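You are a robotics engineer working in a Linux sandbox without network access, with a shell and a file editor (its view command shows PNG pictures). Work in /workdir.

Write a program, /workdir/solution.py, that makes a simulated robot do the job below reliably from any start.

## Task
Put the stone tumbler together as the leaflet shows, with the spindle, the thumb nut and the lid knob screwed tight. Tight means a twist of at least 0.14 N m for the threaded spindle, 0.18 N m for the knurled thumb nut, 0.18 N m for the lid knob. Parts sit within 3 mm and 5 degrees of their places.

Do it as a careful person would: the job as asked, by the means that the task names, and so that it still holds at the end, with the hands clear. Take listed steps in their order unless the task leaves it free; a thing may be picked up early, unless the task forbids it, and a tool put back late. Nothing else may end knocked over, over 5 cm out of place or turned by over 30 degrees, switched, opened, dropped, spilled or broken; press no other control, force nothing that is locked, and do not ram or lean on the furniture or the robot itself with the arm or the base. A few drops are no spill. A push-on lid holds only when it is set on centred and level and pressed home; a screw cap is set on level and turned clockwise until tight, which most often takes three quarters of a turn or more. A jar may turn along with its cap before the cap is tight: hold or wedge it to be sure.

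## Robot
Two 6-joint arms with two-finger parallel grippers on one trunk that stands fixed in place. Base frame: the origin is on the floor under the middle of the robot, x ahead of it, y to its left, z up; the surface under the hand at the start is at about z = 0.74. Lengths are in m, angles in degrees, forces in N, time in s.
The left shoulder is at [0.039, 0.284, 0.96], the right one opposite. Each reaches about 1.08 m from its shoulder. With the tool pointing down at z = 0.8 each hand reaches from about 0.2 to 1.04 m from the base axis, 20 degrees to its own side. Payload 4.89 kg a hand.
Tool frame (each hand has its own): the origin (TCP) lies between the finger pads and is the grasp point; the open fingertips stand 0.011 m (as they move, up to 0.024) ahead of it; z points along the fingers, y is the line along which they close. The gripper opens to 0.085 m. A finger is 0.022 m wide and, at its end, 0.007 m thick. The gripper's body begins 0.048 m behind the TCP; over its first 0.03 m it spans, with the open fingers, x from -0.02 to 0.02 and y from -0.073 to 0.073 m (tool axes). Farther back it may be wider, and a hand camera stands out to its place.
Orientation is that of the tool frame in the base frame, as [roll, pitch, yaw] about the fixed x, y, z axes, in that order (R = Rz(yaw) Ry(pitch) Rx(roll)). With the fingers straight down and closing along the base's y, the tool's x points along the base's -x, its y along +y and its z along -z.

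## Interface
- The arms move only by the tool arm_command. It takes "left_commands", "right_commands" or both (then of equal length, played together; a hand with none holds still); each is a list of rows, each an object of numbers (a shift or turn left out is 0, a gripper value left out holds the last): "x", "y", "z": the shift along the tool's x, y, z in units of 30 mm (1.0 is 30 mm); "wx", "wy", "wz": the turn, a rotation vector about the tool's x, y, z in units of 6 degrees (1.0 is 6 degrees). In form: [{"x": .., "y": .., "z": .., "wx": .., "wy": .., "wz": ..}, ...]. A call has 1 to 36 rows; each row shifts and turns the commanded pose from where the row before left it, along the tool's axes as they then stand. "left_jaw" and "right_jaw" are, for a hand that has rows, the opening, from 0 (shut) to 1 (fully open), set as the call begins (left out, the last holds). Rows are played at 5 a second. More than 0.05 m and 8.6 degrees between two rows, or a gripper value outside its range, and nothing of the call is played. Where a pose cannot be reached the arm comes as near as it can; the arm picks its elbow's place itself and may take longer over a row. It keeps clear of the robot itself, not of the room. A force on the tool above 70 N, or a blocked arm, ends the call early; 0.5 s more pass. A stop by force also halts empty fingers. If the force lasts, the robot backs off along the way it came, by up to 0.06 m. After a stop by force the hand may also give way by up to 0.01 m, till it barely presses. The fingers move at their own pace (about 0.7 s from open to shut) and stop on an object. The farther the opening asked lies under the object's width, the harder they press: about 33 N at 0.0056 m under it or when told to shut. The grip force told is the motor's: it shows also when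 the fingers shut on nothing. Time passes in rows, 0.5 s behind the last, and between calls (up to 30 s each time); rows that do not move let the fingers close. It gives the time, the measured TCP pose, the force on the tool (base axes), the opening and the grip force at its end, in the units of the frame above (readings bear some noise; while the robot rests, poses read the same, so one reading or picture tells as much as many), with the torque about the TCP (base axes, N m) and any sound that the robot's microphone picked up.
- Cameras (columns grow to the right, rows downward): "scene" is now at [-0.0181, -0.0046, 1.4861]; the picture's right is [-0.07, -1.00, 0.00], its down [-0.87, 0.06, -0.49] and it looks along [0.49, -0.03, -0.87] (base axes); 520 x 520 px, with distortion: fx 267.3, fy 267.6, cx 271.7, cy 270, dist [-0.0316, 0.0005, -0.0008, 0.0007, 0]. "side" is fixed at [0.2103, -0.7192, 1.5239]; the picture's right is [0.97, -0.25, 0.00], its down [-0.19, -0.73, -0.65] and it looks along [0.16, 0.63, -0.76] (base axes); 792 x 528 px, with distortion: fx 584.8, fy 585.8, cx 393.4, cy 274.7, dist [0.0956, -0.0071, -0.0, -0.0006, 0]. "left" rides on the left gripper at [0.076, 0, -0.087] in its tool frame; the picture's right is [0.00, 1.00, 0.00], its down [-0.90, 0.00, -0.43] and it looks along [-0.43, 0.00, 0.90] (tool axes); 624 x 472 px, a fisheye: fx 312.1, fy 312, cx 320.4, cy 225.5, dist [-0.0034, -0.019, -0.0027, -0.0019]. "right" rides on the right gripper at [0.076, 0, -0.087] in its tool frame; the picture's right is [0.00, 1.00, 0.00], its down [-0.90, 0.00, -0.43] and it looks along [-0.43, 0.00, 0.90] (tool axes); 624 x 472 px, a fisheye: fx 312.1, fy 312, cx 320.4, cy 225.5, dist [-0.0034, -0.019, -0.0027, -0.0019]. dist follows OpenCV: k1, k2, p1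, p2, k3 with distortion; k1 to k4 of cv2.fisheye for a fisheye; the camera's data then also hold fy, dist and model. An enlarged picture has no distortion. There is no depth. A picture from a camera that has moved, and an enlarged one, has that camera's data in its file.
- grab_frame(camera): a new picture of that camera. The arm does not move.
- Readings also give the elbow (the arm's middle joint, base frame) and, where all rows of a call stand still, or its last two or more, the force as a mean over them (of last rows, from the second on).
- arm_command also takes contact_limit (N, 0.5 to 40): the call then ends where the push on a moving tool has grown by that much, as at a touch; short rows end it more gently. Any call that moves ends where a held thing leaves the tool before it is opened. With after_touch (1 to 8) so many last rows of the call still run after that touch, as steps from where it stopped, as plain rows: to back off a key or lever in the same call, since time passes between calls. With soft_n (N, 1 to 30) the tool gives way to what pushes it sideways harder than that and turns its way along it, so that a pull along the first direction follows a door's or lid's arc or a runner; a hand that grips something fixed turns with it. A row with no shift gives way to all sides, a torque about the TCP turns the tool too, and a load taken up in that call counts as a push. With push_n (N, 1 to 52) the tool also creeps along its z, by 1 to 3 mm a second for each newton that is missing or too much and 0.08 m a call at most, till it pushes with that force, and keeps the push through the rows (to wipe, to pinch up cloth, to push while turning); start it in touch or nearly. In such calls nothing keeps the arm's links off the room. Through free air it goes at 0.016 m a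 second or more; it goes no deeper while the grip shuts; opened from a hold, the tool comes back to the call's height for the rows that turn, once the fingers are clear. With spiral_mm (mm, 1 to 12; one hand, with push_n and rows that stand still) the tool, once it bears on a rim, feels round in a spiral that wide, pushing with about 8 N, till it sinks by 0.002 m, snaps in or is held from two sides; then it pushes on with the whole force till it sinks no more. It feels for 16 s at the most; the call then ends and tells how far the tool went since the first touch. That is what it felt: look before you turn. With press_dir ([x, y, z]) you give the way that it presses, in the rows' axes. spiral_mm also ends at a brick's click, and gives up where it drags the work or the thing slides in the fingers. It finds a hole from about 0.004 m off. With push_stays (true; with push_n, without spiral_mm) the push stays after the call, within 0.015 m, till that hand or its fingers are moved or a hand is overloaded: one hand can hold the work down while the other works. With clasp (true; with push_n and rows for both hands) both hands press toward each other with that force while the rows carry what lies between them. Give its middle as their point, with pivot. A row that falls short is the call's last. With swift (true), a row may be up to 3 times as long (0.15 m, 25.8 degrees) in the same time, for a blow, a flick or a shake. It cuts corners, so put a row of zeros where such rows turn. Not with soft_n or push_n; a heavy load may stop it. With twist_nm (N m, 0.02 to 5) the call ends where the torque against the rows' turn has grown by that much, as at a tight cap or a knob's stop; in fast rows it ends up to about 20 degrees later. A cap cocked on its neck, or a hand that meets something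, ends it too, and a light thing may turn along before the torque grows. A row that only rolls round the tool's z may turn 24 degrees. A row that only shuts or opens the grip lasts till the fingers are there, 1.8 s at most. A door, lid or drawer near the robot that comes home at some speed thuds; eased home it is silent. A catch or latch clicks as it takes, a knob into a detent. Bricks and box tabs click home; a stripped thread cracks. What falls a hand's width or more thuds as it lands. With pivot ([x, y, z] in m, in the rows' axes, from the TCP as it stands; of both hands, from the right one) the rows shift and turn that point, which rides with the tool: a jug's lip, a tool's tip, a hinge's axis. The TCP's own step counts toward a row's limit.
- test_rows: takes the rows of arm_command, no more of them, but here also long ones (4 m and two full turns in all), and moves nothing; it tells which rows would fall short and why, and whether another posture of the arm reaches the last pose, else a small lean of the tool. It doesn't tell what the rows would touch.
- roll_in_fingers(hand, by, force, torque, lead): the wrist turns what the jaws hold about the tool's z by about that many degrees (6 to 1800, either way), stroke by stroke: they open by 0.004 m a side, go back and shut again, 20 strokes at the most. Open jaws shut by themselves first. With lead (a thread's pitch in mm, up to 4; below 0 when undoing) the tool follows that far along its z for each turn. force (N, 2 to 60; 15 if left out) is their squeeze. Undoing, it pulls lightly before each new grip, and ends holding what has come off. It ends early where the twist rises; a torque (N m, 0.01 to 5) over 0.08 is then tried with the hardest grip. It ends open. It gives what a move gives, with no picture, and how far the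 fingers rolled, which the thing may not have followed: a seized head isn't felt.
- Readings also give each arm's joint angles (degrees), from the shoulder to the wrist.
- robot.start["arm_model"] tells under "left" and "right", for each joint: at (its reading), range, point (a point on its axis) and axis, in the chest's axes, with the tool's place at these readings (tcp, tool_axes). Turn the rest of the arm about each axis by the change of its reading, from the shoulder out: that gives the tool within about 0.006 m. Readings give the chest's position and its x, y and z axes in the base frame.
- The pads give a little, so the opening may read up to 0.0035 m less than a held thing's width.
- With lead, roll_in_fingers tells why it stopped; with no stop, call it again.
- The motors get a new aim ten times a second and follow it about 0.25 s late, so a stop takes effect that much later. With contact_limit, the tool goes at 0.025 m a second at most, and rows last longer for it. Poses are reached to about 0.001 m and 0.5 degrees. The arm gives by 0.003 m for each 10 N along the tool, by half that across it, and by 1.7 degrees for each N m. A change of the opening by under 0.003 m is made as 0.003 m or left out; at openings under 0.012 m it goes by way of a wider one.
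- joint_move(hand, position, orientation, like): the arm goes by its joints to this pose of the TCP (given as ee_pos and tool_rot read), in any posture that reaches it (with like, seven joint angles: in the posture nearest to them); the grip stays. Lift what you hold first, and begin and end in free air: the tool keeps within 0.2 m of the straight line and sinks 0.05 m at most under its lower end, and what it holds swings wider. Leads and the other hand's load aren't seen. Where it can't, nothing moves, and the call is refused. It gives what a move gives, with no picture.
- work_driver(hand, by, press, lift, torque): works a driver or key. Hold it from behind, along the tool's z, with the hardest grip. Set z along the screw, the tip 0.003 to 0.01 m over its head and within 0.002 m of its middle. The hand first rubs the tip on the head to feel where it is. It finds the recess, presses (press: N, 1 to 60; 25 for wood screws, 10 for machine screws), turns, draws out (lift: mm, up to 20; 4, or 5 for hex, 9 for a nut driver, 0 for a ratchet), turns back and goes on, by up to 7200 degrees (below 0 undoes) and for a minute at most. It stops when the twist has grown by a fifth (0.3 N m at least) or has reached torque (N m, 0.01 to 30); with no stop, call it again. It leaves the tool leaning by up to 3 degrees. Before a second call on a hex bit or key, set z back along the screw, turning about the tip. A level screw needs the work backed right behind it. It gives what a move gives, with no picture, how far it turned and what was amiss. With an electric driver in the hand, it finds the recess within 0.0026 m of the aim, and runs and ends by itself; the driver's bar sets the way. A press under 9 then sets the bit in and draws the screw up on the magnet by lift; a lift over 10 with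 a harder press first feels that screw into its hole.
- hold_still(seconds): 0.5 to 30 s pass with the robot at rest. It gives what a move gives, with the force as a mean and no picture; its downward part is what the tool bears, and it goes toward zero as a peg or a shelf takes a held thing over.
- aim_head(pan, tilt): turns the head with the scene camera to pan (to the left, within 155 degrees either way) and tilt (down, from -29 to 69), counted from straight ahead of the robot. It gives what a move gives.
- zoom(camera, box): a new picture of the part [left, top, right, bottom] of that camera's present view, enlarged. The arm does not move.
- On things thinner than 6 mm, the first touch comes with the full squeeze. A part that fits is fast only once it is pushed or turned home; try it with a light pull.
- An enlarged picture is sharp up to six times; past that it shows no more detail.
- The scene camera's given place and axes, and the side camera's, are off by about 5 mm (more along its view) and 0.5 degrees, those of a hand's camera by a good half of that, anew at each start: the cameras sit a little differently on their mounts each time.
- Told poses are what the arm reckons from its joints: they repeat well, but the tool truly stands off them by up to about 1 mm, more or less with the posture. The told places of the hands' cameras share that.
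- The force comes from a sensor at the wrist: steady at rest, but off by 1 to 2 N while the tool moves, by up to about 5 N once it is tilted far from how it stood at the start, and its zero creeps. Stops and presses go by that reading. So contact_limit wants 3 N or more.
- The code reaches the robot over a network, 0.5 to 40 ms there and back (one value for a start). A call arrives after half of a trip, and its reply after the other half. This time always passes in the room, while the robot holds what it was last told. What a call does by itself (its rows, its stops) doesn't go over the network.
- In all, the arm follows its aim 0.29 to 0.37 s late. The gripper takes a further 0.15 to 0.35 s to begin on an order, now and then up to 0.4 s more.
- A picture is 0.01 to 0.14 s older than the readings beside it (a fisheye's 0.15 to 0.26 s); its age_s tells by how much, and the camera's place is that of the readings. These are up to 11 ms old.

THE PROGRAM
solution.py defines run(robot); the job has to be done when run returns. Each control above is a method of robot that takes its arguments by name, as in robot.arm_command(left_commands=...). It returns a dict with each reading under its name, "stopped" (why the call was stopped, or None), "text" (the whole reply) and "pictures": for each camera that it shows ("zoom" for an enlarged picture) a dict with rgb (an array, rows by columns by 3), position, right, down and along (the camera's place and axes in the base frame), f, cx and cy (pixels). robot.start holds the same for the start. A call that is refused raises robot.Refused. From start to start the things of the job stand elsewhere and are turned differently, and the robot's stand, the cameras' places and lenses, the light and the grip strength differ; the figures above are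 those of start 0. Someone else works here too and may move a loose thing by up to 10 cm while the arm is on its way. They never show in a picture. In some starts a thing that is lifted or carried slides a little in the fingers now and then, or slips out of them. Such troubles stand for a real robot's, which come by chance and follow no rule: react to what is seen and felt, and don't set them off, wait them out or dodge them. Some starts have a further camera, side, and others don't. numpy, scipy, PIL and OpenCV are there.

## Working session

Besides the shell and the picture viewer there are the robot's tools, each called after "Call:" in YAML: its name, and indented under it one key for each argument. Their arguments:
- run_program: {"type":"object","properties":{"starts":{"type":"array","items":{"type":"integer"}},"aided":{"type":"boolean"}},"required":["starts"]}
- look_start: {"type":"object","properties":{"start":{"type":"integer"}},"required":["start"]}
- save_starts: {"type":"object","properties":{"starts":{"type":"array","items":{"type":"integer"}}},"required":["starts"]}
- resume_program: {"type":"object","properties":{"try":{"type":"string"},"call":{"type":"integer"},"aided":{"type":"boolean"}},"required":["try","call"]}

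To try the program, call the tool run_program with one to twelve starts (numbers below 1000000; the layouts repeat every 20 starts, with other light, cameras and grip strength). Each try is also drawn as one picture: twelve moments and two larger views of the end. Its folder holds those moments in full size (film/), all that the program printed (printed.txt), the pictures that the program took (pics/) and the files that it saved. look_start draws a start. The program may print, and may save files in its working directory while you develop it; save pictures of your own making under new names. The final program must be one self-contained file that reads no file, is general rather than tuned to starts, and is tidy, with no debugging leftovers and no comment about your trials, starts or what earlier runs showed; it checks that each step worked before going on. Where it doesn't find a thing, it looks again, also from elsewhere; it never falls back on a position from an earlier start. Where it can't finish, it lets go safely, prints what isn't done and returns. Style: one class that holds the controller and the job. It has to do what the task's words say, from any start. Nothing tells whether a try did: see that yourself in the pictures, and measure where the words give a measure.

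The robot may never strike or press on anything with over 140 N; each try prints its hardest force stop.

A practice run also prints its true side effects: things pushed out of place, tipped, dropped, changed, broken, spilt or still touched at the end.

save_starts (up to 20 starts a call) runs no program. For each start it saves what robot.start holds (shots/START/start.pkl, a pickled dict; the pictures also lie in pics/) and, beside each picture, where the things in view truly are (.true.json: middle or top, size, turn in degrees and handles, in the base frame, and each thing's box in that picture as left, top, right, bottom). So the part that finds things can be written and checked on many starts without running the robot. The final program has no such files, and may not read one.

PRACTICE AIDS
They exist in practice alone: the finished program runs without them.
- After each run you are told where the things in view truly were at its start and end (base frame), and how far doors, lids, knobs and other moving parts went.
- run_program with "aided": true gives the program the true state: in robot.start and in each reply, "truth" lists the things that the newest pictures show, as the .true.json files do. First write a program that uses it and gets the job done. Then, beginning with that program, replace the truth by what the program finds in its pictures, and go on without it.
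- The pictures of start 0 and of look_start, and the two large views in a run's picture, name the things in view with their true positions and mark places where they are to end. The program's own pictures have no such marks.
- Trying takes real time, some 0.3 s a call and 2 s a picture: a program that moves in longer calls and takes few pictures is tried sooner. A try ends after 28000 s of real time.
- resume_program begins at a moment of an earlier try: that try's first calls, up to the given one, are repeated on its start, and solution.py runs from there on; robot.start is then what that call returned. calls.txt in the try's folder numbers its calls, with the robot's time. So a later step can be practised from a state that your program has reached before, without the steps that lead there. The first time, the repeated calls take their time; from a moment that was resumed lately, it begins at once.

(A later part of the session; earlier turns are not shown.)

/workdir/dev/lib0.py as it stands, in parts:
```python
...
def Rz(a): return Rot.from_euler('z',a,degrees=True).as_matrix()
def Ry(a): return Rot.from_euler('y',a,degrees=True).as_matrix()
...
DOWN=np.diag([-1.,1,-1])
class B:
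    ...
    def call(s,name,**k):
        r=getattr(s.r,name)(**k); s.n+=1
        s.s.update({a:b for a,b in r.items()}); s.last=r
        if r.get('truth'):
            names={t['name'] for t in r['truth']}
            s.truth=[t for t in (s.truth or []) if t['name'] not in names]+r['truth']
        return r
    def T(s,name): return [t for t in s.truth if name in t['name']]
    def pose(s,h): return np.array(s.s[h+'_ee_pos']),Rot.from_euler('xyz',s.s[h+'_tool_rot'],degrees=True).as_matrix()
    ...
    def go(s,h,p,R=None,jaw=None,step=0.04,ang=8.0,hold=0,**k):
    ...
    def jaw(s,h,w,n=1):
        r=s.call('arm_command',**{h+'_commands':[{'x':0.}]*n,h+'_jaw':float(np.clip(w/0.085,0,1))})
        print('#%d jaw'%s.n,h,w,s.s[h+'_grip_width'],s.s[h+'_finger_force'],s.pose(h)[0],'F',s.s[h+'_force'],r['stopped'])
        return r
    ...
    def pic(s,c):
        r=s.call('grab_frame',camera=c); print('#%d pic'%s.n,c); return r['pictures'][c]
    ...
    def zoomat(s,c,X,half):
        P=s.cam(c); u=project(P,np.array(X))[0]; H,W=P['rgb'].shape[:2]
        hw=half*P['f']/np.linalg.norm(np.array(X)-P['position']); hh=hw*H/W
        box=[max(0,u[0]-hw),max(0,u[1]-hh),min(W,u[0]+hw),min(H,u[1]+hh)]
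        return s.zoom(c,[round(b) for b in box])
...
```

Call:
resume_program:
  try: "010_start0"
  call: 90
  aided: true

```text
start 0: the program ran to its end; ended at 359 s after 53 calls; force stops 0; side effects: none; picture: runs/011_start0/film.png
truly, at the start (base frame, m): tumbler base middle [0.392, -0.04, 0.775], turned -79.0 degrees; coil spring middle [0.418, 0.295, 0.765], turned -31.0 degrees; coil spring middle [0.288, 0.137, 0.765], turned 10.0 degrees; coil spring middle [0.355, 0.167, 0.765], turned 19.0 degrees; coil spring middle [0.395, 0.211, 0.765], turned 131.0 degrees; tumbler deck middle [0.49, 0.207, 0.771], turned -84.0 degrees; tumbler bowl middle [0.354, -0.249, 0.783], turned 92.0 degrees; thick washer middle [0.258, -0.408, 0.744], turned -31.0 degrees; tumbler lid middle [0.509, -0.323, 0.757], turned 92.0 degrees; threaded spindle middle [0.278, 0.223, 0.758], turned -141.0 degrees; knurled thumb nut middle [0.387, -0.37, 0.755], turned 92.0 degrees; lid knob middle [0.51, -0.202, 0.759], turned 70.0 degrees; deck board middle [0.42, 0.219, 0.746], turned -84.0 degrees; tumbler leaflet middle [0.722, 0.017, 0.873], turned -89.0 degrees; bowl board middle [0.431, -0.286, 0.746], turned -88.0 degrees
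truly, at the end (base frame, m): tumbler base middle [0.392, -0.04, 0.775], turned -79.0 degrees; coil spring middle [0.437, -0.069, 0.816], turned -23.0 degrees; coil spring middle [0.362, -0.084, 0.816], turned 11.0 degrees; coil spring middle [0.422, 0.005, 0.816], turned 20.0 degrees; coil spring middle [0.347, -0.01, 0.816], turned 130.0 degrees; tumbler deck middle [0.392, -0.039, 0.844], turned -79.0 degrees; tumbler bowl middle [0.354, -0.249, 0.783], turned 92.0 degrees; thick washer middle [0.258, -0.408, 0.744], turned -31.0 degrees; tumbler lid middle [0.509, -0.323, 0.757], turned 92.0 degrees; threaded spindle middle [0.392, -0.039, 0.894], turned 8.0 degrees; knurled thumb nut middle [0.387, -0.37, 0.755], turned 92.0 degrees; lid knob middle [0.51, -0.202, 0.759], turned 70.0 degrees; bowl board middle [0.431, -0.286, 0.746], turned -88.0 degrees; deck board middle [0.42, 0.219, 0.746], turned -84.0 degrees; tumbler leaflet middle [0.722, 0.017, 0.873], turned -89.0 degrees
, 90.2, 60.7]
#38 go right [ 0.3925 -0.04    0.8881] err [0.1 0.3 0.9] ang 0.86 F [-0.5, -1.1, 2.8] M [0.01, -0.04, 0.33] w 0.0263 32.5 None J [33.6, 11.2, 0.0, 117.5, 128.6, 90.3, 64.7]
#39 pic side
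    threaded spindle [0.392, -0.039, 0.896] 5.0 1 | deck [0.392, -0.039, 0.846] -82.0 1 base [0.392, -0.04, 0.775] -79.0
#40 go right [ 0.3925 -0.04    0.8881] err [-0.1  0.4  0.8] ang 0.67 F [-0.2, -1.0, 2.5] M [0.03, 0.0, 0.28] w 0.0269 32.7 None J [33.7, 11.2, 0.0, 117.6, 128.8, 90.5, 69.2]
#41 go right [ 0.3925 -0.04    0.8881] err [-0.2  0.3  0.7] ang 0.76 F [-0.3, -0.7, 3.0] M [0.03, -0.08, 0.23] w 0.0269 33.0 None J [33.6, 11.2, 0.0, 117.8, 129.0, 90.3, 72.9]
#42 pic side
    threaded spindle [0.392, -0.039, 0.896] 5.0 1 | deck [0.392, -0.039, 0.846] -82.0 1 base [0.392, -0.04, 0.775] -79.0
#43 go right [ 0.3925 -0.04    0.8881] err [-0.3  0.3  0.5] ang 0.68 F [-0.2, -0.6, 2.4] M [0.05, -0.05, 0.16] w 0.0269 33.3 None J [33.6, 11.2, 0.0, 117.8, 129.0, 90.3, 77.0]
#44 go right [ 0.3925 -0.04    0.8881] err [-0.3  0.3  0.5] ang 0.51 F [-0.1, -0.3, 0.3] M [0.04, -0.02, 0.11] w 0.0269 33.0 None J [33.6, 11.2, 0.0, 117.7, 128.9, 90.3, 81.3]
#45 pic side
    threaded spindle [0.392, -0.039, 0.896] 5.0 1 | deck [0.392, -0.039, 0.846] -82.0 1 base [0.392, -0.04, 0.775] -79.0
#46 go right [ 0.3925 -0.04    0.8881] err [-0.2  0.3  0.2] ang 0.51 F [-0.1, -0.6, -0.2] M [0.06, -0.04, 0.05] w 0.0263 32.9 None J [33.6, 11.2, 0.0, 117.7, 128.8, 90.3, 85.2]
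#47 go right [ 0.3925 -0.04    0.8881] err [-0.1  0.3 -0.5] ang 0.41 F [-0.4, -0.5, -0.3] M [0.04, -0.03, 0.02] w 0.0255 32.7 None J [33.6, 11.3, 0.0, 117.7, 128.8, 90.3, 89.4]
#48 pic side
    threaded spindle [0.392, -0.039, 0.895] 6.0 0 | deck [0.392, -0.039, 0.844] -80.0 0 base [0.392, -0.04, 0.775] -79.0
#49 go right [ 0.3925 -0.04    0.8881] err [-0.1  0.3 -0.2] ang 0.62 F [-0.5, -0.5, 0.1] M [0.05, -0.06, 0.07] w 0.0255 32.8 None J [33.6, 11.3, 0.0, 117.6, 128.7, 90.3, 93.1]
#50 go right [ 0.3925 -0.04    0.8881] err [-0.3  0.4  0. ] ang 1.09 F [-1.0, -0.2, 0.4] M [0.04, -0.04, 0.3] w 0.0255 32.4 None J [33.8, 11.2, 0.0, 117.8, 129.1, 90.6, 96.9]
#51 pic side
    threaded spindle [0.392, -0.04, 0.895] 5.0 0 | deck [0.392, -0.039, 0.845] -81.0 0 base [0.392, -0.04, 0.775] -79.0
#52 jaw right 0.04 0.0395 0.0 [ 0.3921 -0.0398  0.8881] F [-0.3, -0.4, -0.1] None
[0.06, -0.07, -0.02]
#53 pic side
    threaded spindle [0.392, -0.039, 0.894] 8.0 0 | deck [0.392, -0.039, 0.844] -79.0 0 base [0.392, -0.04, 0.775] -79.0
```

```bash
cd /workdir; cut -c1-420 runs/011_start0/printed.txt | grep -v -E '^(left|chest|head|right_|#[0-9]* pic)' | sed 's/ J \[.*//'
```

```text
#4 go right [ 0.3925 -0.04    0.9095] err [ 0.4 -0.1  0. ] ang 0.60 F [0.0, -0.4, 0.0] M [0.04, -0.01, -0.01] w 0.0165 0.0 None
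#5 jaw right 0 0.0076 32.4 [ 0.3928 -0.0402  0.9095] F [0.3, -0.9, -0.1] None
[0.08, 0.04, 0.01]
#6 go right [ 0.3925 -0.04    0.9095] err [ 0.3 -0.1  0. ] ang 0.42 F [-0.4, -0.2, -0.1] M [0.09, -0.07, 0.05] w 0.0076 32.5 None
#7 go right [ 0.3925 -0.04    0.9095] err [ 0.3 -0.1  0. ] ang 0.14 F [0.3, -0.6, -0.4] M [0.07, 0.03, 0.02] w 0.0076 32.7 None
    threaded spindle [0.392, -0.04, 0.894] 28.0 0 | deck [0.392, -0.04, 0.844] -80.0 0 base [0.392, -0.04, 0.775] -79.0
#9 go right [ 0.3925 -0.04    0.9095] err [ 0.3 -0.2  0. ] ang 0.32 F [0.0, -1.0, -0.2] M [0.08, 0.0, -0.01] w 0.0076 32.7 None
#10 go right [ 0.3925 -0.04    0.9095] err [ 0.3 -0.2  0. ] ang 0.14 F [-0.6, -0.1, 0.0] M [0.03, -0.1, 0.05] w 0.0073 32.2 None
    threaded spindle [0.392, -0.04, 0.894] 28.0 0 | deck [0.392, -0.04, 0.844] -80.0 0 base [0.392, -0.04, 0.775] -79.0
#12 go right [ 0.3925 -0.04    0.9095] err [ 0.3 -0.3  0. ] ang 0.32 F [-0.3, -0.7, 0.1] M [0.11, -0.05, 0.06] w 0.0073 32.9 None
#13 go right [ 0.3925 -0.04    0.9095] err [ 0.3 -0.3  0. ] ang 0.41 F [0.2, -0.8, 0.1] M [0.06, 0.02, 0.08] w 0.0076 32.5 None
    threaded spindle [0.392, -0.04, 0.894] 27.0 0 | deck [0.392, -0.04, 0.844] -80.0 0 base [0.392, -0.04, 0.775] -79.0
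#15 go right [ 0.3925 -0.04    0.9095] err [ 0.3 -0.4  0. ] ang 0.24 F [-0.2, -1.0, -0.1] M [0.11, -0.04, 0.07] w 0.0076 32.3 None
#16 go right [ 0.3925 -0.04    0.9095] err [ 0.2 -0.5  0. ] ang 0.24 F [0.2, -0.5, 0.0] M [0.03, 0.02, 0.04] w 0.0076 32.7 None
    threaded spindle [0.392, -0.04, 0.894] 27.0 0 | deck [0.392, -0.04, 0.844] -80.0 0 base [0.392, -0.04, 0.775] -79.0
#18 go right [ 0.3925 -0.04    0.9095] err [ 0.1 -0.3  0. ] ang 0.24 F [-0.3, -0.7, -0.3] M [0.03, -0.01, 0.03] w 0.0076 32.8 None
#19 go right [ 0.3925 -0.04    0.9095] err [ 0.1 -0.3 -0.1] ang 0.42 F [-0.1, -0.8, 0.0] M [0.04, -0.02, 0.03] w 0.0076 32.7 None
    threaded spindle [0.392, -0.039, 0.894] 28.0 0 | deck [0.392, -0.039, 0.844] -79.0 0 base [0.392, -0.04, 0.775] -79.0
#21 jaw right 0.04 0.0403 0.0 [ 0.3926 -0.0404  0.9094] F [-0.4, -0.4, -0.2] None
[0.06, -0.07, 0.01]
    threaded spindle [0.392, -0.039, 0.894] 28.0 0 | deck [0.392, -0.039, 0.844] -79.0 0 base [0.392, -0.04, 0.775] -79.0
#23 go right [ 0.3925 -0.04    0.9095] err [ 0.  -0.4 -0.1] ang 0.33 F [-0.2, -0.3, 0.0] M [0.04, -0.06, -0.01] w 0.0403 0.0 None
#24 go right [ 0.3925 -0.04    0.8795] err [-0.1 -0.5  7.1] ang 0.32 F [-0.4, -0.1, 0.9] M [0.01, -0.06, 0.02] w 0.0403 0.1 stopped in row 14 (right hand): the force on the tool changed by as much as was asked; the commanded pose now lies on the row's line, as far along as the tool got
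#25 go right [ 0.3925 -0.04    0.8881] err [ 0.1  0.7 -0.3] ang 0.50 F [-0.4, -0.2, 0.2] M [0.03, -0.08, 0.0] w 0.0403 0.1 None
#26 jaw right 0 0.0255 32.8 [ 0.3926 -0.0394  0.8878] F [0.0, -0.9, 0.0] None
[0.05, -0.01, 0.02]
#28 go right [ 0.3925 -0.04    0.8881] err [ 0.1  0.4 -0.3] ang 0.64 F [-0.2, -1.6, -0.1] M [0.08, -0.05, 0.11] w 0.0255 32.6 None
#29 go right [ 0.3925 -0.04    0.8881] err [ 0.1  0.2 -0.2] ang 0.64 F [-0.2, -1.4, -0.2] M [0.0, -0.03, 0.15] w 0.0255 32.7 None
    threaded spindle [0.392, -0.039, 0.894] 20.0 0 | deck [0.392, -0.039, 0.844] -80.0 0 base [0.392, -0.04, 0.775] -79.0
#31 go right [ 0.3925 -0.04    0.8881] err [ 0.2  0.4 -0.1] ang 0.73 F [-0.4, -3.5, 0.1] M [-0.02, 0.0, 0.17] w 0.0255 33.3 None
#32 go right [ 0.3925 -0.04    0.8881] err [ 0.3  0.  -0.2] ang 0.83 F [0.2, -1.9, 0.2] M [-0.11, -0.02, 0.2] w 0.0255 32.7 None
    threaded spindle [0.392, -0.04, 0.895] 13.0 0 | deck [0.392, -0.039, 0.844] -80.0 0 base [0.392, -0.04, 0.775] -79.0
#34 go right [ 0.3925 -0.04    0.8881] err [0.1 0.3 0.1] ang 0.82 F [-0.4, -3.5, 0.0] M [-0.06, 0.05, 0.21] w 0.0255 33.2 None
#35 go right [ 0.3925 -0.04    0.8881] err [0.1 0.1 0.3] ang 1.02 F [0.1, -1.7, 0.0] M [-0.06, 0.04, 0.34] w 0.0255 32.8 None
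    threaded spindle [0.392, -0.039, 0.895] 5.0 0 | deck [0.392, -0.039, 0.845] -81.0 0 base [0.392, -0.04, 0.775] -79.0
#37 go right [ 0.3925 -0.04    0.8881] err [0.  0.4 0.9] ang 0.95 F [-0.6, -2.4, 2.4] M [0.11, 0.02, 0.37] w 0.0263 32.5 None
#38 go right [ 0.3925 -0.04    0.8881] err [0.1 0.3 0.9] ang 0.86 F [-0.5, -1.1, 2.8] M [0.01, -0.04, 0.33] w 0.0263 32.5 None
    threaded spindle [0.392, -0.039, 0.896] 5.0 1 | deck [0.392, -0.039, 0.846] -82.0 1 base [0.392, -0.04, 0.775] -79.0
#40 go right [ 0.3925 -0.04    0.8881] err [-0.1  0.4  0.8] ang 0.67 F [-0.2, -1.0, 2.5] M [0.03, 0.0, 0.28] w 0.0269 32.7 None
#41 go right [ 0.3925 -0.04    0.8881] err [-0.2  0.3  0.7] ang 0.76 F [-0.3, -0.7, 3.0] M [0.03, -0.08, 0.23] w 0.0269 33.0 None
    threaded spindle [0.392, -0.039, 0.896] 5.0 1 | deck [0.392, -0.039, 0.846] -82.0 1 base [0.392, -0.04, 0.775] -79.0
#43 go right [ 0.3925 -0.04    0.8881] err [-0.3  0.3  0.5] ang 0.68 F [-0.2, -0.6, 2.4] M [0.05, -0.05, 0.16] w 0.0269 33.3 None
#44 go right [ 0.3925 -0.04    0.8881] err [-0.3  0.3  0.5] ang 0.51 F [-0.1, -0.3, 0.3] M [0.04, -0.02, 0.11] w 0.0269 33.0 None
    threaded spindle [0.392, -0.039, 0.896] 5.0 1 | deck [0.392, -0.039, 0.846] -82.0 1 base [0.392, -0.04, 0.775] -79.0
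#46 go right [ 0.3925 -0.04    0.8881] err [-0.2  0.3  0.2] ang 0.51 F [-0.1, -0.6, -0.2] M [0.06, -0.04, 0.05] w 0.0263 32.9 None
#47 go right [ 0.3925 -0.04    0.8881] err [-0.1  0.3 -0.5] ang 0.41 F [-0.4, -0.5, -0.3] M [0.04, -0.03, 0.02] w 0.0255 32.7 None
    threaded spindle [0.392, -0.039, 0.895] 6.0 0 | deck [0.392, -0.039, 0.844] -80.0 0 base [0.392, -0.04, 0.775] -79.0
#49 go right [ 0.3925 -0.04    0.8881] err [-0.1  0.3 -0.2] ang 0.62 F [-0.5, -0.5, 0.1] M [0.05, -0.06, 0.07] w 0.0255 32.8 None
#50 go right [ 0.3925 -0.04    0.8881] err [-0.3  0.4  0. ] ang 1.09 F [-1.0, -0.2, 0.4] M [0.04, -0.04, 0.3] w 0.0255 32.4 None
    threaded spindle [0.392, -0.04, 0.895] 5.0 0 | deck [0.392, -0.039, 0.845] -81.0 0 base [0.392, -0.04, 0.775] -79.0
#52 jaw right 0.04 0.0395 0.0 [ 0.3921 -0.0398  0.8881] F [-0.3, -0.4, -0.1] None
[0.06, -0.07, -0.02]
    threaded spindle [0.392, -0.039, 0.894] 8.0 0 | deck [0.392, -0.039, 0.844] -79.0 0 base [0.392, -0.04, 0.775] -79.0
```

```bash
cd /workdir; tail -1 runs/011_start0/calls.txt
cat > dev/e9.py <<'EOF'
def st(b,h,name):
    b.pic('side')
    t=b.T(name)[0]; print('   ',t['name'],t['centre'],t['yaw'],t['tilt'],t['foot_top_z'],'| deck',b.T('tumbler deck')[0]['centre'],b.T('tumbler deck')[0]['yaw'],b.T('tumbler deck')[0]['tilt'],'base',b.T('tumbler base')[0]['centre'],b.T('tumbler base')[0]['yaw'])
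def V(c,z): return np.array([c[0],c[1],z])
def run(robot):
    b=B(robot); h='right'
    c=np.array([0.392,-0.0395,0])
    b.go(h,V(c,0.99),DOWN)
    b.zoomat(h,V(c,0.91),0.04)
    s=np.array(b.T('tumbler bowl')[0]['centre'])
    b.go(h,V(s,0.99),DOWN,jaw=0.03)
    b.go(h,V(s,0.84),DOWN)
    b.go(h,V(s,0.79),DOWN,contact_limit=4,step=0.002)
    b.go(h,V(s,0.87),DOWN)
    off=np.array([0,-0.0662,0])
    b.go(h,V(s,0.87)+off,DOWN,jaw=0.02)
    b.go(h,V(s,0.822)+off,DOWN,contact_limit=5)
    b.jaw(h,0)
    b.go(h,V(s,1.025)+off,DOWN)
    st(b,h,'tumbler bowl'); b.pic(h)
    t=np.array(b.T('tumbler bowl')[0]['centre']); off=b.pose(h)[0]-t; off[2]=0; print(off)
    b.go(h,V(c,1.025)+off,DOWN)
    b.go(h,V(c,0.975)+off,DOWN,contact_limit=4)
    b.pic(h); b.zoomat(h,V(c,0.935),0.04)
    b.go(h,V(c,0.90)+off,DOWN,contact_limit=4,step=0.004)
    st(b,h,'tumbler bowl')
    b.jaw(h,0.02)
    b.go(h,V(c,0.99)+off,DOWN)
    st(b,h,'tumbler bowl')
    s=np.array(b.T('washer')[0]['centre'])
    b.go(h,V(s,0.99),DOWN,jaw=0.045)
    b.go(h,V(s,0.765),DOWN)
    b.jaw(h,0)
    b.go(h,V(s,0.97),DOWN)
    b.go(h,V(c,0.97),DOWN)
    b.zoomat(h,V(c,0.94),0.04)
    b.go(h,V(c,0.90),DOWN,contact_limit=4,step=0.004)
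    b.jaw(h,0.04)
    b.go(h,V(c,0.99),DOWN)
    st(b,h,'washer'); b.zoomat(h,V(c,0.91),0.04)
    s=np.array(b.T('thumb nut')[0]['centre'])
    b.go(h,V(s,0.99),DOWN,jaw=0.04)
    b.go(h,V(s,0.775),DOWN)
    b.jaw(h,0)
    b.go(h,V(s,0.97),DOWN)
    b.go(h,V(c,0.97),DOWN)
    b.zoomat(h,V(c,0.94),0.04)
    b.go(h,V(c,0.90),DOWN,contact_limit=4,step=0.004)
    st(b,h,'thumb nut')
EOF
cat dev/lib0.py dev/e9.py > solution.py
```

```text
143 359.1 s grab_frame
```

Call:
resume_program:
  try: "011_start0"
  call: 143
  aided: true

```text
start 0: the program ran to its end; ended at 412 s after 43 calls; force stops 0; side effects: tum nut is still touched; picture: runs/012_start0/film.png
truly, at the start (base frame, m): tumbler base middle [0.392, -0.04, 0.775], turned -79.0 degrees; coil spring middle [0.418, 0.295, 0.765], turned -31.0 degrees; coil spring middle [0.288, 0.137, 0.765], turned 10.0 degrees; coil spring middle [0.355, 0.167, 0.765], turned 19.0 degrees; coil spring middle [0.395, 0.211, 0.765], turned 131.0 degrees; tumbler deck middle [0.49, 0.207, 0.771], turned -84.0 degrees; tumbler bowl middle [0.354, -0.249, 0.783], turned 92.0 degrees; thick washer middle [0.258, -0.408, 0.744], turned -31.0 degrees; tumbler lid middle [0.509, -0.323, 0.757], turned 92.0 degrees; threaded spindle middle [0.278, 0.223, 0.758], turned -141.0 degrees; knurled thumb nut middle [0.387, -0.37, 0.755], turned 92.0 degrees; lid knob middle [0.51, -0.202, 0.759], turned 70.0 degrees; deck board middle [0.42, 0.219, 0.746], turned -84.0 degrees; tumbler leaflet middle [0.722, 0.017, 0.873], turned -89.0 degrees; bowl board middle [0.431, -0.286, 0.746], turned -88.0 degrees
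truly, at the end (base frame, m): tumbler base middle [0.392, -0.04, 0.775], turned -79.0 degrees; coil spring middle [0.437, -0.069, 0.816], turned -23.0 degrees; coil spring middle [0.362, -0.084, 0.816], turned 11.0 degrees; coil spring middle [0.422, 0.005, 0.816], turned 20.0 degrees; coil spring middle [0.347, -0.01, 0.816], turned 130.0 degrees; tumbler deck middle [0.391, -0.039, 0.844], turned -79.0 degrees; tumbler bowl middle [0.392, -0.039, 0.871], turned 93.0 degrees; thick washer middle [0.258, -0.408, 0.744], turned -31.0 degrees; tumbler lid middle [0.509, -0.323, 0.757], turned 92.0 degrees; threaded spindle middle [0.391, -0.039, 0.894], turned 8.0 degrees; knurled thumb nut middle [0.391, -0.039, 0.905], turned 99.0 degrees; lid knob middle [0.51, -0.202, 0.759], turned 70.0 degrees; deck board middle [0.42, 0.219, 0.746], turned -84.0 degrees; bowl board middle [0.431, -0.286, 0.746], turned -88.0 degrees; tumbler leaflet middle [0.722, 0.017, 0.873], turned -89.0 degrees
.3, -0.4, 0.2] M [0.06, -0.07, 0.0] w 0.0 26.6 None J [-36.5, -53.6, 0.0, 143.1, 89.4, 90.0, -36.7]
#29 go right [ 0.392  -0.0395  0.97  ] err [ 1.4 -0.6  0.1] ang 0.37 F [-0.4, -0.4, -0.4] M [0.05, -0.09, -0.01] w 0.0 26.8 None J [33.3, 4.8, 0.0, 111.1, 115.6, 90.0, 33.6]
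#30 zoom right [236, 201, 417, 337] 3.19 times; it has an f, cx and cy of its own
#31 go right [ 0.392  -0.0395  0.9   ] err [ 1.5 -1.2 58.7] ang 0.36 F [-0.7, -0.5, 1.8] M [0.05, -0.06, -0.01] w 0.0 27.0 stopped in row 5 (right hand): the force on the tool changed by as much as was asked; the commanded pose now lies on the row's line, as far along as the tool got J [33.2, 5.5, 0.0, 112.2, 117.5, 89.9, 33.6]
#32 jaw right 0.04 0.04 0.0 [ 0.3935 -0.0407  0.9587] F [-0.5, -0.3, 0.0] None
#33 go right [ 0.392  -0.0395  0.99  ] err [-0.6 -0.3 -0.2] ang 0.46 F [-0.4, -0.1, -0.2] M [0.03, -0.09, 0.0] w 0.04 0.0 None J [33.6, 3.3, 0.0, 109.6, 113.2, 90.2, 33.4]
#34 pic side
    thick washer [0.258, -0.408, 0.744] -31.0 0 [0.74, 0.749] | deck [0.392, -0.039, 0.844] -79.0 0 base [0.392, -0.04, 0.775] -79.0
#35 zoom right [256, 172, 393, 276] 4.44 times; it has an f, cx and cy of its own
#36 go right [ 0.387 -0.37   0.99 ] err [-1.4  0.  -0.6] ang 0.62 F [-0.3, -0.1, -0.2] M [0.0, -0.03, -0.03] w 0.04 0.0 None J [-15.6, -24.5, 0.0, 131.7, 107.7, 89.5, -15.8]
#37 go right [ 0.387 -0.37   0.775] err [0.6 0.4 0.7] ang 0.46 F [-0.3, 0.1, 0.0] M [-0.01, -0.06, 0.01] w 0.04 0.1 None J [-15.2, 7.6, 0.0, 150.7, 158.7, 89.8, -15.4]
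#38 jaw right 0 0.028 32.5 [ 0.3877 -0.37    0.7754] F [-0.5, 0.1, 0.2] None
#39 go right [ 0.387 -0.37   0.97 ] err [-0.6  0.2  0.3] ang 0.46 F [0.0, -0.2, -0.6] M [0.02, 0.0, -0.03] w 0.028 32.7 None J [-15.4, -23.1, 0.0, 133.9, 111.2, 89.8, -15.6]
#40 go right [ 0.392  -0.0395  0.97  ] err [-1.2  0.4  0. ] ang 0.37 F [-0.6, -0.9, -0.7] M [0.12, -0.09, 0.0] w 0.0277 33.2 None J [33.7, 4.5, 0.0, 111.5, 116.2, 90.3, 33.5]
#41 zoom right [235, 206, 414, 341] 3.22 times; it has an f, cx and cy of its own
#42 go right [ 0.392  -0.0395  0.9   ] err [ 0.2  0.2 25.5] ang 0.37 F [-0.8, -0.5, 0.3] M [0.05, -0.13, -0.01] w 0.0277 32.8 stopped in row 14 (right hand): the force on the tool changed by as much as was asked; the commanded pose now lies on the row's line, as far along as the tool got J [33.6, 7.8, 0.0, 115.3, 123.3, 90.2, 33.4]
#43 pic side
    knurled thumb nut [0.391, -0.039, 0.905] 99.0 0 [0.899, 0.911] | deck [0.391, -0.039, 0.844] -79.0 0 base [0.392, -0.04, 0.775] -79.0
```

```bash
cd /workdir; cut -c1-220 runs/012_start0/printed.txt | grep -v -E '^(left|chest|head|right_|#[0-9]* (pic|zoom))' | sed 's/ J \[.*//'
```

```text
#4 go right [ 0.392  -0.0395  0.99  ] err [-0.1  0.1 -0.1] ang 0.46 F [-0.5, -0.5, -0.3] M [0.06, -0.07, -0.02] w 0.0395 0.1 None
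#6 go right [ 0.354 -0.249  0.99 ] err [-0.4  0.6  0. ] ang 0.41 F [-0.2, 0.0, -0.3] M [0.0, -0.04, -0.02] w 0.0297 0.0 None
#7 go right [ 0.354 -0.249  0.84 ] err [-0.9 -0.1 -0.4] ang 0.36 F [-1.0, -0.4, 0.1] M [0.07, -0.14, 0.0] w 0.0297 0.0 None
#8 go right [ 0.354 -0.249  0.79 ] err [-0.7  0.5 28.5] ang 0.41 F [0.0, -0.4, 0.8] M [0.06, -0.06, -0.02] w 0.0297 0.0 stopped in row 13 (right hand): the force on the tool changed by as much as was asked; the commanded
#9 go right [ 0.354 -0.249  0.87 ] err [-0.2  0.1 -0.1] ang 0.10 F [-0.6, -0.2, -0.2] M [0.02, -0.08, -0.01] w 0.0297 0.0 None
#10 go right [ 0.354  -0.3152  0.87  ] err [ 0.   0.2 -0.1] ang 0.32 F [-0.5, -0.2, -0.6] M [0.01, -0.07, -0.02] w 0.0196 0.0 None
#11 go right [ 0.354  -0.3152  0.822 ] err [-0.2 -0.1  0.2] ang 0.14 F [-0.4, -0.3, 0.4] M [0.05, -0.08, 0.0] w 0.0196 0.2 None
#12 jaw right 0 0.0053 30.7 [ 0.3539 -0.3152  0.8225] F [0.0, 0.1, 0.9] None
#13 go right [ 0.354  -0.3152  1.025 ] err [0.7 0.5 0.1] ang 0.14 F [-0.5, -0.6, -1.6] M [-0.01, -0.09, -0.01] w 0.0053 31.1 None
    tumbler bowl [0.354, -0.251, 0.984] 93.0 2 [0.948, 1.021] | deck [0.392, -0.039, 0.844] -79.0 0 base [0.392, -0.04, 0.775] -79.0
[ 0.0007 -0.0637  0.    ]
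#16 go right [ 0.3927 -0.1032  1.025 ] err [ 0.6  0.9 -1.1] ang 0.30 F [-0.8, -0.6, -1.8] M [0.01, -0.14, -0.01] w 0.0053 31.1 None
#17 go right [ 0.3927 -0.1032  0.975 ] err [ 0.4  0.2 -0.5] ang 0.25 F [-0.3, -0.3, -1.0] M [-0.03, -0.06, 0.01] w 0.0053 30.6 None
#20 go right [ 0.3927 -0.1032  0.9   ] err [ 1.1 -0.  37.4] ang 0.30 F [-0.4, 0.1, -1.6] M [-0.1, -0.08, -0.03] w 0.0053 30.8 stopped in row 12 (right hand): the force on the tool changed by as much as was asked; the com
    tumbler bowl [0.393, -0.039, 0.897] 93.0 2 [0.86, 0.933] | deck [0.392, -0.039, 0.844] -79.0 0 base [0.392, -0.04, 0.775] -79.0
#22 jaw right 0.02 0.0199 0.1 [ 0.3929 -0.1033  0.9374] F [-0.4, -0.5, -0.5] None
#23 go right [ 0.3927 -0.1032  0.99  ] err [-1.1 -0.   0.2] ang 0.25 F [-0.4, -0.5, -0.4] M [0.08, -0.07, -0.02] w 0.0199 0.2 None
    tumbler bowl [0.393, -0.039, 0.871] 93.0 0 [0.837, 0.906] | deck [0.392, -0.039, 0.844] -79.0 0 base [0.392, -0.04, 0.775] -79.0
#25 go right [ 0.258 -0.408  0.99 ] err [ 1.7  7.1 -0.2] ang 0.30 F [-0.3, -0.2, -0.2] M [0.01, -0.05, -0.03] w 0.0448 0.0 None
#26 go right [ 0.258 -0.408  0.765] err [  1.8   7.  207.9] ang 0.24 F [0.1, -0.3, 0.2] M [0.05, -0.02, 0.01] w 0.0448 0.1 None
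#27 jaw right 0 0.0 26.9 [ 0.2598 -0.401   0.973 ] F [-0.3, -0.3, 0.1] None
#28 go right [ 0.258 -0.408  0.97 ] err [1.8 7.  3. ] ang 0.24 F [-0.3, -0.4, 0.2] M [0.06, -0.07, 0.0] w 0.0 26.6 None
#29 go right [ 0.392  -0.0395  0.97  ] err [ 1.4 -0.6  0.1] ang 0.37 F [-0.4, -0.4, -0.4] M [0.05, -0.09, -0.01] w 0.0 26.8 None
#31 go right [ 0.392  -0.0395  0.9   ] err [ 1.5 -1.2 58.7] ang 0.36 F [-0.7, -0.5, 1.8] M [0.05, -0.06, -0.01] w 0.0 27.0 stopped in row 5 (right hand): the force on the tool changed by as much as was asked; the command
#32 jaw right 0.04 0.04 0.0 [ 0.3935 -0.0407  0.9587] F [-0.5, -0.3, 0.0] None
#33 go right [ 0.392  -0.0395  0.99  ] err [-0.6 -0.3 -0.2] ang 0.46 F [-0.4, -0.1, -0.2] M [0.03, -0.09, 0.0] w 0.04 0.0 None
    thick washer [0.258, -0.408, 0.744] -31.0 0 [0.74, 0.749] | deck [0.392, -0.039, 0.844] -79.0 0 base [0.392, -0.04, 0.775] -79.0
#36 go right [ 0.387 -0.37   0.99 ] err [-1.4  0.  -0.6] ang 0.62 F [-0.3, -0.1, -0.2] M [0.0, -0.03, -0.03] w 0.04 0.0 None
#37 go right [ 0.387 -0.37   0.775] err [0.6 0.4 0.7] ang 0.46 F [-0.3, 0.1, 0.0] M [-0.01, -0.06, 0.01] w 0.04 0.1 None
#38 jaw right 0 0.028 32.5 [ 0.3877 -0.37    0.7754] F [-0.5, 0.1, 0.2] None
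#39 go right [ 0.387 -0.37   0.97 ] err [-0.6  0.2  0.3] ang 0.46 F [0.0, -0.2, -0.6] M [0.02, 0.0, -0.03] w 0.028 32.7 None
#40 go right [ 0.392  -0.0395  0.97  ] err [-1.2  0.4  0. ] ang 0.37 F [-0.6, -0.9, -0.7] M [0.12, -0.09, 0.0] w 0.0277 33.2 None
#42 go right [ 0.392  -0.0395  0.9   ] err [ 0.2  0.2 25.5] ang 0.37 F [-0.8, -0.5, 0.3] M [0.05, -0.13, -0.01] w 0.0277 32.8 stopped in row 14 (right hand): the force on the tool changed by as much as was asked; the com
    knurled thumb nut [0.391, -0.039, 0.905] 99.0 0 [0.899, 0.911] | deck [0.391, -0.039, 0.844] -79.0 0 base [0.392, -0.04, 0.775] -79.0
```

```bash
cd /workdir; cat > dev/e10.py <<'EOF'
def run(robot):
    b=B(robot)
    def test(h,way,full=False):
        rows=b.rows(h,way,step=1,ang=170)
        r=robot.test_rows(**{h+'_commands':rows})
        if full: print({k:v for k,v in r.items() if k not in('text','truth')})
        return r['text'].replace('\n',' | ')
    for i,(x,y) in enumerate([(0.258,-0.408),(0.257,-0.354),(0.301,-0.402),(0.317,-0.425),(0.234,-0.297),(0.26,-0.232),(0.3,-0.3)]):
        for yaw in (0,90,-90,160):
            R=Rz(yaw)@DOWN
            print(x,y,yaw,test('right',[([0.45,y,0.95],R),([0.45,y,0.8],R),([x,y,0.8],R),([x,y,0.765],R)],i==0 and yaw==0))
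    b.go('right',[0.55,-0.55,1.1],DOWN)
    for x,y in [(0.258,-0.408),(0.257,-0.354),(0.317,-0.425),(0.2,-0.45)]:
        for yaw in (0,-60):
            R=Rz(yaw)@DOWN
            print('L',x,y,yaw,test('left',[([0.4,0,1.0],R),([x,y,0.95],R),([x,y,0.765],R)]))
EOF
cat dev/lib0.py dev/e10.py > solution.py
```

```text
(no output)
```

Call:
run_program:
  starts: [0]

```text
start 0: the program ran to its end; ended at 3 s after 37 calls; force stops 0; side effects: none; picture: runs/013_start0/film.png
truly, at the start (base frame, m): tumbler base middle [0.392, -0.04, 0.775], turned -79.0 degrees; coil spring middle [0.418, 0.295, 0.765], turned -31.0 degrees; coil spring middle [0.288, 0.137, 0.765], turned 10.0 degrees; coil spring middle [0.355, 0.167, 0.765], turned 19.0 degrees; coil spring middle [0.395, 0.211, 0.765], turned 131.0 degrees; tumbler deck middle [0.49, 0.207, 0.771], turned -84.0 degrees; tumbler bowl middle [0.354, -0.249, 0.783], turned 92.0 degrees; thick washer middle [0.258, -0.408, 0.744], turned -31.0 degrees; tumbler lid middle [0.509, -0.323, 0.757], turned 92.0 degrees; threaded spindle middle [0.278, 0.223, 0.758], turned -141.0 degrees; knurled thumb nut middle [0.387, -0.37, 0.755], turned 92.0 degrees; lid knob middle [0.51, -0.202, 0.759], turned 70.0 degrees; deck board middle [0.42, 0.219, 0.746], turned -84.0 degrees; tumbler leaflet middle [0.722, 0.017, 0.873], turned -89.0 degrees; bowl board middle [0.431, -0.286, 0.746], turned -88.0 degrees
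truly, at the end (base frame, m): tumbler base middle [0.392, -0.04, 0.775], turned -79.0 degrees; coil spring middle [0.418, 0.295, 0.765], turned -31.0 degrees; coil spring middle [0.288, 0.137, 0.765], turned 10.0 degrees; coil spring middle [0.355, 0.167, 0.765], turned 19.0 degrees; coil spring middle [0.395, 0.211, 0.765], turned 131.0 degrees; tumbler deck middle [0.49, 0.207, 0.771], turned -84.0 degrees; tumbler bowl middle [0.354, -0.249, 0.783], turned 92.0 degrees; thick washer middle [0.258, -0.408, 0.744], turned -31.0 degrees; tumbler lid middle [0.509, -0.323, 0.757], turned 92.0 degrees; threaded spindle middle [0.278, 0.223, 0.758], turned -141.0 degrees; knurled thumb nut middle [0.387, -0.37, 0.755], turned 92.0 degrees; lid knob middle [0.51, -0.202, 0.759], turned 70.0 degrees; deck board middle [0.42, 0.219, 0.746], turned -84.0 degrees; tumbler leaflet middle [0.722, 0.017, 0.873], turned -89.0 degrees
 from here; it does with the tool turned by [-15.0, 0.0, 0.0] degrees about the base axes)
0.3 -0.3 90 right hand would fall short: row 4 (row 4: the arm would meet the robot's body; short by 0.022 m and 0.0 degrees; no clear posture reaches the last pose from here; it does with the tool turned by [0.0, -15.0, 0.0] degrees about the base axes)
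0.3 -0.3 -90 right hand would fall short: row 4 (row 4: the arm would meet the robot's body; short by 0.022 m and 0.0 degrees; no clear posture reaches the last pose from here; it does with the tool turned by [0.0, 15.0, 0.0] degrees about the base axes)
0.3 -0.3 160 right hand would fall short: row 4 (row 4: the arm would meet the robot's body; short by 0.023 m and 0.0 degrees; no clear posture reaches the last pose from here; it does with the tool turned by [14.0, -5.0, 0.0] degrees about the base axes)
#1 go right [ 0.55 -0.55  1.1 ] err [-0.2 -0.3  0.1] ang 0.32 F [0.3, 0.1, 0.0] M [-0.02, 0.06, 0.0] w 0.0851 0.1 None J [-30.4, -0.1, 0.0, 96.3, 96.1, 89.7, -30.3]
L 0.258 -0.408 0 left hand would fall short: row 2, 3 (row 2: the arm would meet the other arm; short by 0.092 m and 0.0 degrees; no clear posture reaches the last pose from here; it does with the tool turned by [-11.0, 11.0, 0.0] degrees about the base axes)
L 0.258 -0.408 -60 left hand would fall short: row 2, 3 (row 2: the arm would meet the other arm; short by 0.015 m and 0.0 degrees; no clear posture reaches the last pose from here; it does with the tool turned by [-8.0, 13.0, 0.0] degrees about the base axes)
L 0.257 -0.354 0 left hand would fall short: row 2, 3 (row 2: the arm would meet the other arm; short by 0.087 m and 0.0 degrees; no clear posture reaches the last pose from here; it does with the tool turned by [-11.0, 11.0, 0.0] degrees about the base axes)
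L 0.257 -0.354 -60 left hand would fall short: row 2, 3 (row 2: the arm would meet the other arm; short by 0.006 m and 0.0 degrees; no clear posture reaches the last pose from here; it does with the tool turned by [-8.0, 13.0, 0.0] degrees about the base axes)
L 0.317 -0.425 0 every row is in reach
L 0.317 -0.425 -60 every row is in reach
L 0.2 -0.45 0 left hand would fall short: row 2, 3 (row 2: the arm would meet the other arm; short by 0.204 m and 0.0 degrees; no clear posture reaches the last pose from here)
L 0.2 -0.45 -60 left hand would fall short: row 2, 3 (row 2: the arm would meet the other arm; short by 0.198 m and 0.0 degrees; no clear posture reaches the last pose from here)
```

```bash
cd /workdir; cut -c1-520 runs/013_start0/printed.txt
```

```text
{'stopped': None, 'right hand would fall short': "row 3, 4 (row 3: the arm would meet the robot's body; short by 0.066 m and 0.0 degrees; another posture of the arm reaches the last pose)", 'pictures': {}}
0.258 -0.408 0 right hand would fall short: row 3, 4 (row 3: the arm would meet the robot's body; short by 0.066 m and 0.0 degrees; another posture of the arm reaches the last pose)
0.258 -0.408 90 right hand would fall short: row 3, 4 (row 3: the arm would meet the robot's body; short by 0.066 m and 0.0 degrees; another posture of the arm reaches the last pose)
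0.258 -0.408 -90 right hand would fall short: row 3, 4 (row 3: the arm would meet the robot's body; short by 0.066 m and 0.0 degrees; another posture of the arm reaches the last pose)
0.258 -0.408 160 right hand would fall short: row 1, 2, 3, 4 (row 1: joint 6 at its end (1 is at the shoulder); short by 0.005 m and 2.0 degrees; another posture of the arm reaches the last pose)
0.257 -0.354 0 right hand would fall short: row 3, 4 (row 3: the arm would meet the robot's body; short by 0.059 m and 0.0 degrees; another posture of the arm reaches the last pose)
0.257 -0.354 90 right hand would fall short: row 3, 4 (row 3: the arm would meet the robot's body; short by 0.059 m and 0.0 degrees; another posture of the arm reaches the last pose)
0.257 -0.354 -90 right hand would fall short: row 3, 4 (row 3: the arm would meet the robot's body; short by 0.059 m and 0.0 degrees; another posture of the arm reaches the last pose)
0.257 -0.354 160 right hand would fall short: row 3, 4 (row 3: the arm would meet the robot's body; short by 0.058 m and 0.0 degrees; another posture of the arm reaches the last pose)
0.301 -0.402 0 right hand would fall short: row 3, 4 (row 3: the arm would meet the robot's body; short by 0.023 m and 0.0 degrees; another posture of the arm reaches the last pose)
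0.301 -0.402 90 right hand would fall short: row 3, 4 (row 3: the arm would meet the robot's body; short by 0.023 m and 0.0 degrees; another posture of the arm reaches the last pose)
0.301 -0.402 -90 right hand would fall short: row 3, 4 (row 3: the arm would meet the robot's body; short by 0.023 m and 0.0 degrees; another posture of the arm reaches the last pose)
0.301 -0.402 160 right hand would fall short: row 1, 2, 3, 4 (row 1: joint 6 at its end (1 is at the shoulder); short by 0.003 m and 1.0 degrees; another posture of the arm reaches the last pose)
0.317 -0.425 0 right hand would fall short: row 3, 4 (row 3: the arm would meet the robot's body; short by 0.007 m and 0.0 degrees; no clear posture reaches the last pose from here; it does with the tool turned by [-11.0, 11.0, 0.0] degrees about the base axes)
0.317 -0.425 90 right hand would fall short: row 3, 4 (row 3: the arm would meet the robot's body; short by 0.007 m and 0.0 degrees; no clear posture reaches the last pose from here; it does with the tool turned by [0.0, -15.0, 0.0] degrees about the base axes)
0.317 -0.425 -90 right hand would fall short: row 3, 4 (row 3: the arm would meet the robot's body; short by 0.007 m and 0.0 degrees; no clear posture reaches the last pose from here; it does with the tool turned by [0.0, 15.0, 0.0] degrees about the base axes)
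0.317 -0.425 160 right hand would fall short: row 1, 2, 3, 4 (row 1: joint 6 at its end (1 is at the shoulder); short by 0.009 m and 4.0 degrees; no clear posture reaches the last pose from here; it does with the tool turned by [6.0, -14.0, 0.0] degrees about the base axes)
0.234 -0.297 0 right hand would fall short: row 3, 4 (row 3: the arm would meet the robot's body; short by 0.059 m and 0.0 degrees; no clear posture reaches the last pose from here; it does with the tool turned by [-11.0, 11.0, 0.0] degrees about the base axes)
0.234 -0.297 90 right hand would fall short: row 3, 4 (row 3: the arm would meet the robot's body; short by 0.059 m and 0.0 degrees; no clear posture reaches the last pose from here; it does with the tool turned by [-11.0, 11.0, 0.0] degrees about the base axes)
0.234 -0.297 -90 right hand would fall short: row 3, 4 (row 3: the arm would meet the robot's body; short by 0.059 m and 0.0 degrees; no clear posture reaches the last pose from here; it does with the tool turned by [11.0, 11.0, 0.0] degrees about the base axes)
0.234 -0.297 160 right hand would fall short: row 3, 4 (row 3: the arm would meet the robot's body; short by 0.059 m and 0.0 degrees; another posture of the arm reaches the last pose)
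0.26 -0.232 0 every row is in reach
0.26 -0.232 90 every row is in reach
0.26 -0.232 -90 every row is in reach
0.26 -0.232 160 every row is in reach
0.3 -0.3 0 right hand would fall short: row 4 (row 4: the arm would meet the robot's body; short by 0.022 m and 0.0 degrees; no clear posture reaches the last pose from here; it does with the tool turned by [-15.0, 0.0, 0.0] degrees about the base axes)
0.3 -0.3 90 right hand would fall short: row 4 (row 4: the arm would meet the robot's body; short by 0.022 m and 0.0 degrees; no clear posture reaches the last pose from here; it does with the tool turned by [0.0, -15.0, 0.0] degrees about the base axes)
0.3 -0.3 -90 right hand would fall short: row 4 (row 4: the arm would meet the robot's body; short by 0.022 m and 0.0 degrees; no clear posture reaches the last pose from here; it does with the tool turned by [0.0, 15.0, 0.0] degrees about the base axes)
0.3 -0.3 160 right hand would fall short: row 4 (row 4: the arm would meet the robot's body; short by 0.023 m and 0.0 degrees; no clear posture reaches the last pose from here; it does with the tool turned by [14.0, -5.0, 0.0] degrees about the base axes)
#1 go right [ 0.55 -0.55  1.1 ] err [-0.2 -0.3  0.1] ang 0.32 F [0.3, 0.1, 0.0] M [-0.02, 0.06, 0.0] w 0.0851 0.1 None J [-30.4, -0.1, 0.0, 96.3, 96.1, 89.7, -30.3]
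L 0.258 -0.408 0 left hand would fall short: row 2, 3 (row 2: the arm would meet the other arm; short by 0.092 m and 0.0 degrees; no clear posture reaches the last pose from here; it does with the tool turned by [-11.0, 11.0, 0.0] degrees about the base axes)
L 0.258 -0.408 -60 left hand would fall short: row 2, 3 (row 2: the arm would meet the other arm; short by 0.015 m and 0.0 degrees; no clear posture reaches the last pose from here; it does with the tool turned by [-8.0, 13.0, 0.0] degrees about the base axes)
L 0.257 -0.354 0 left hand would fall short: row 2, 3 (row 2: the arm would meet the other arm; short by 0.087 m and 0.0 degrees; no clear posture reaches the last pose from here; it does with the tool turned by [-11.0, 11.0, 0.0] degrees about the base axes)
L 0.257 -0.354 -60 left hand would fall short: row 2, 3 (row 2: the arm would meet the other arm; short by 0.006 m and 0.0 degrees; no clear posture reaches the last pose from here; it does with the tool turned by [-8.0, 13.0, 0.0] degrees about the base axes)
L 0.317 -0.425 0 every row is in reach
L 0.317 -0.425 -60 every row is in reach
L 0.2 -0.45 0 left hand would fall short: row 2, 3 (row 2: the arm would meet the other arm; short by 0.204 m and 0.0 degrees; no clear posture reaches the last pose from here)
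L 0.2 -0.45 -60 left hand would fall short: row 2, 3 (row 2: the arm would meet the other arm; short by 0.198 m and 0.0 degrees; no clear posture reaches the last pose from here)
```

```bash
cd /workdir; sed -n 166,168p runs/012_start0/calls.txt
cat > dev/e11.py <<'EOF'
def st(b,h,name):
    b.pic('side')
    t=b.T(name)[0]; print('   ',t['name'],t['centre'],t['yaw'],t['tilt'],t['foot_top_z'],'| deck',b.T('tumbler deck')[0]['centre'],b.T('tumbler deck')[0]['yaw'],b.T('tumbler deck')[0]['tilt'],'base',b.T('tumbler base')[0]['centre'],b.T('tumbler base')[0]['yaw'],'bowl',b.T('tumbler bowl')[0]['yaw'])
def V(c,z): return np.array([c[0],c[1],z])
def screw(b,h,c,name,w,n):
    for i in range(n):
        z=b.pose(h)[0][2]
        if i: 
            b.jaw(h,w+0.012)
        b.go(h,V(c,z),b.pose(h)[1]) 
        j=b.s[h+'_joint angles'][6]; back=-(j+130)
        k=int(np.ceil(abs(back)/23)); b.call('arm_command',**{h+'_commands':[{'wz':back/k/6}]*k})
        b.jaw(h,0); m0=b.s[h+'_moment']
        r=b.call('arm_command',**{h+'_commands':[{'wz':20/6}]*14},push_n=4,twist_nm=0.08); b.cmd[h]=b.pose(h)
        print('stroke',r['time_s'],b.pose(h)[0],b.s[h+'_tool_rot'],b.s[h+'_joint angles'][6],b.s[h+'_force'],m0,b.s[h+'_moment'],b.s[h+'_grip_width'],r['stopped'],r.get('heard'))
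        st(b,h,name)
        if r['stopped']: return
def tight(b,h,c,name,w,n):
    b.jaw(h,w+0.012); z=b.pose(h)[0][2]
    j=b.s[h+'_joint angles'][6]; back=-(j-30)
    k=int(np.ceil(abs(back)/23)); b.call('arm_command',**{h+'_commands':[{'wz':back/k/6}]*k}); b.cmd[h]=b.pose(h)
    b.go(h,V(c,z),DOWN); print(b.s[h+'_moment']); b.jaw(h,0)
    for i in range(n):
        r=b.call('arm_command',**{h+'_commands':[{'wz':1.}]+[{'x':0.}]*2},push_n=6); b.cmd[h]=b.pose(h)
        print('tight',r['time_s'],b.pose(h)[0],b.s[h+'_joint angles'][6],b.s[h+'_force'],b.s[h+'_moment'],b.s[h+'_grip_width'],r['stopped'],r.get('heard'))
        if i%2: st(b,h,name)
    b.jaw(h,w+0.012); print(b.s[h+'_moment']);st(b,h,name)
def run(robot):
    b=B(robot); h='right'
    c=np.array([0.392,-0.0395,0])
    s=np.array(b.T('washer')[0]['centre'])
    R=Rz(-25)@Ry(22)@DOWN
    b.go(h,[0.38,-0.40,0.99],DOWN,jaw=0.045)
    b.go(h,[0.33,-0.42,0.93],R)
    g=V(s,0.7455)-R[:,2]*0.0165+[0,0,0.0045]
    b.go(h,g-R[:,2]*0.06,R)
    b.go(h,g,R,contact_limit=4)
    b.jaw(h,0); off=b.pose(h)[0]-V(s,0.7445)
    b.go(h,g-R[:,2]*0.1,R)
    b.go(h,[0.36,-0.40,0.97],R)
    b.go(h,V(c,0.95)+off,R); st(b,h,'washer')
    b.zoomat(h,V(c,0.94),0.04)
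    b.go(h,V(c,0.88)+off,R,contact_limit=4,step=0.004)
    b.jaw(h,0.04)
    b.go(h,V(c,0.99),R); b.go(h,V(c,0.99),DOWN)
    st(b,h,'washer')
    s=np.array(b.T('thumb nut')[0]['centre'])
    b.go(h,V(s,0.99),DOWN,jaw=0.04)
    b.go(h,V(s,0.775),DOWN)
    b.jaw(h,0)
    b.go(h,V(s,0.97),DOWN)
    b.go(h,V(c,0.97),DOWN)
    b.go(h,V(c,0.90),DOWN,contact_limit=4,step=0.004)
    st(b,h,'thumb nut')
    screw(b,h,c,'thumb nut',0.028,10)
    tight(b,h,c,'thumb nut',0.028,8)
    b.go(h,V(c,0.99),DOWN)
    b.zoomat(h,V(c,0.91),0.04)
    s=np.array(b.T('tumbler lid')[0]['centre'])
    b.go(h,V(s,0.99),DOWN,jaw=0.045)
    b.go(h,V(s,0.7775),DOWN,contact_limit=5)
    b.jaw(h,0)
    b.go(h,V(s,0.98),DOWN)
    b.go(h,V(c,0.98),DOWN);b.zoomat(h,V(c,0.94),0.04)
    b.go(h,V(c,0.92),DOWN,contact_limit=4,step=0.004)
    b.jaw(h,0.045)
    b.go(h,V(c,0.99),DOWN);b.zoomat(h,V(c,0.92),0.04)
    st(b,h,'tumbler lid')
    s=np.array(b.T('knob')[0]['centre'])
    b.go(h,V(s,0.99),DOWN,jaw=0.045)
    b.go(h,V(s,0.777),DOWN)
    b.jaw(h,0)
    b.go(h,V(s,0.98),DOWN)
    b.go(h,V(c,0.98),DOWN);b.zoomat(h,V(c,0.94),0.04)
    b.go(h,V(c,0.92),DOWN,contact_limit=4,step=0.004)
    st(b,h,'knob')
    screw(b,h,c,'knob',0.032,14)
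    tight(b,h,c,'knob',0.032,8)
    b.go(h,V(c,1.02),DOWN);b.zoomat(h,V(c,0.92),0.08); b.zoomat('side',V(c,0.87),0.15)
EOF
cat dev/lib0.py dev/e11.py > solution.py
```

```text
166 386.0 s arm_command
167 386.0 s grab_frame
168 388.5 s arm_command
```

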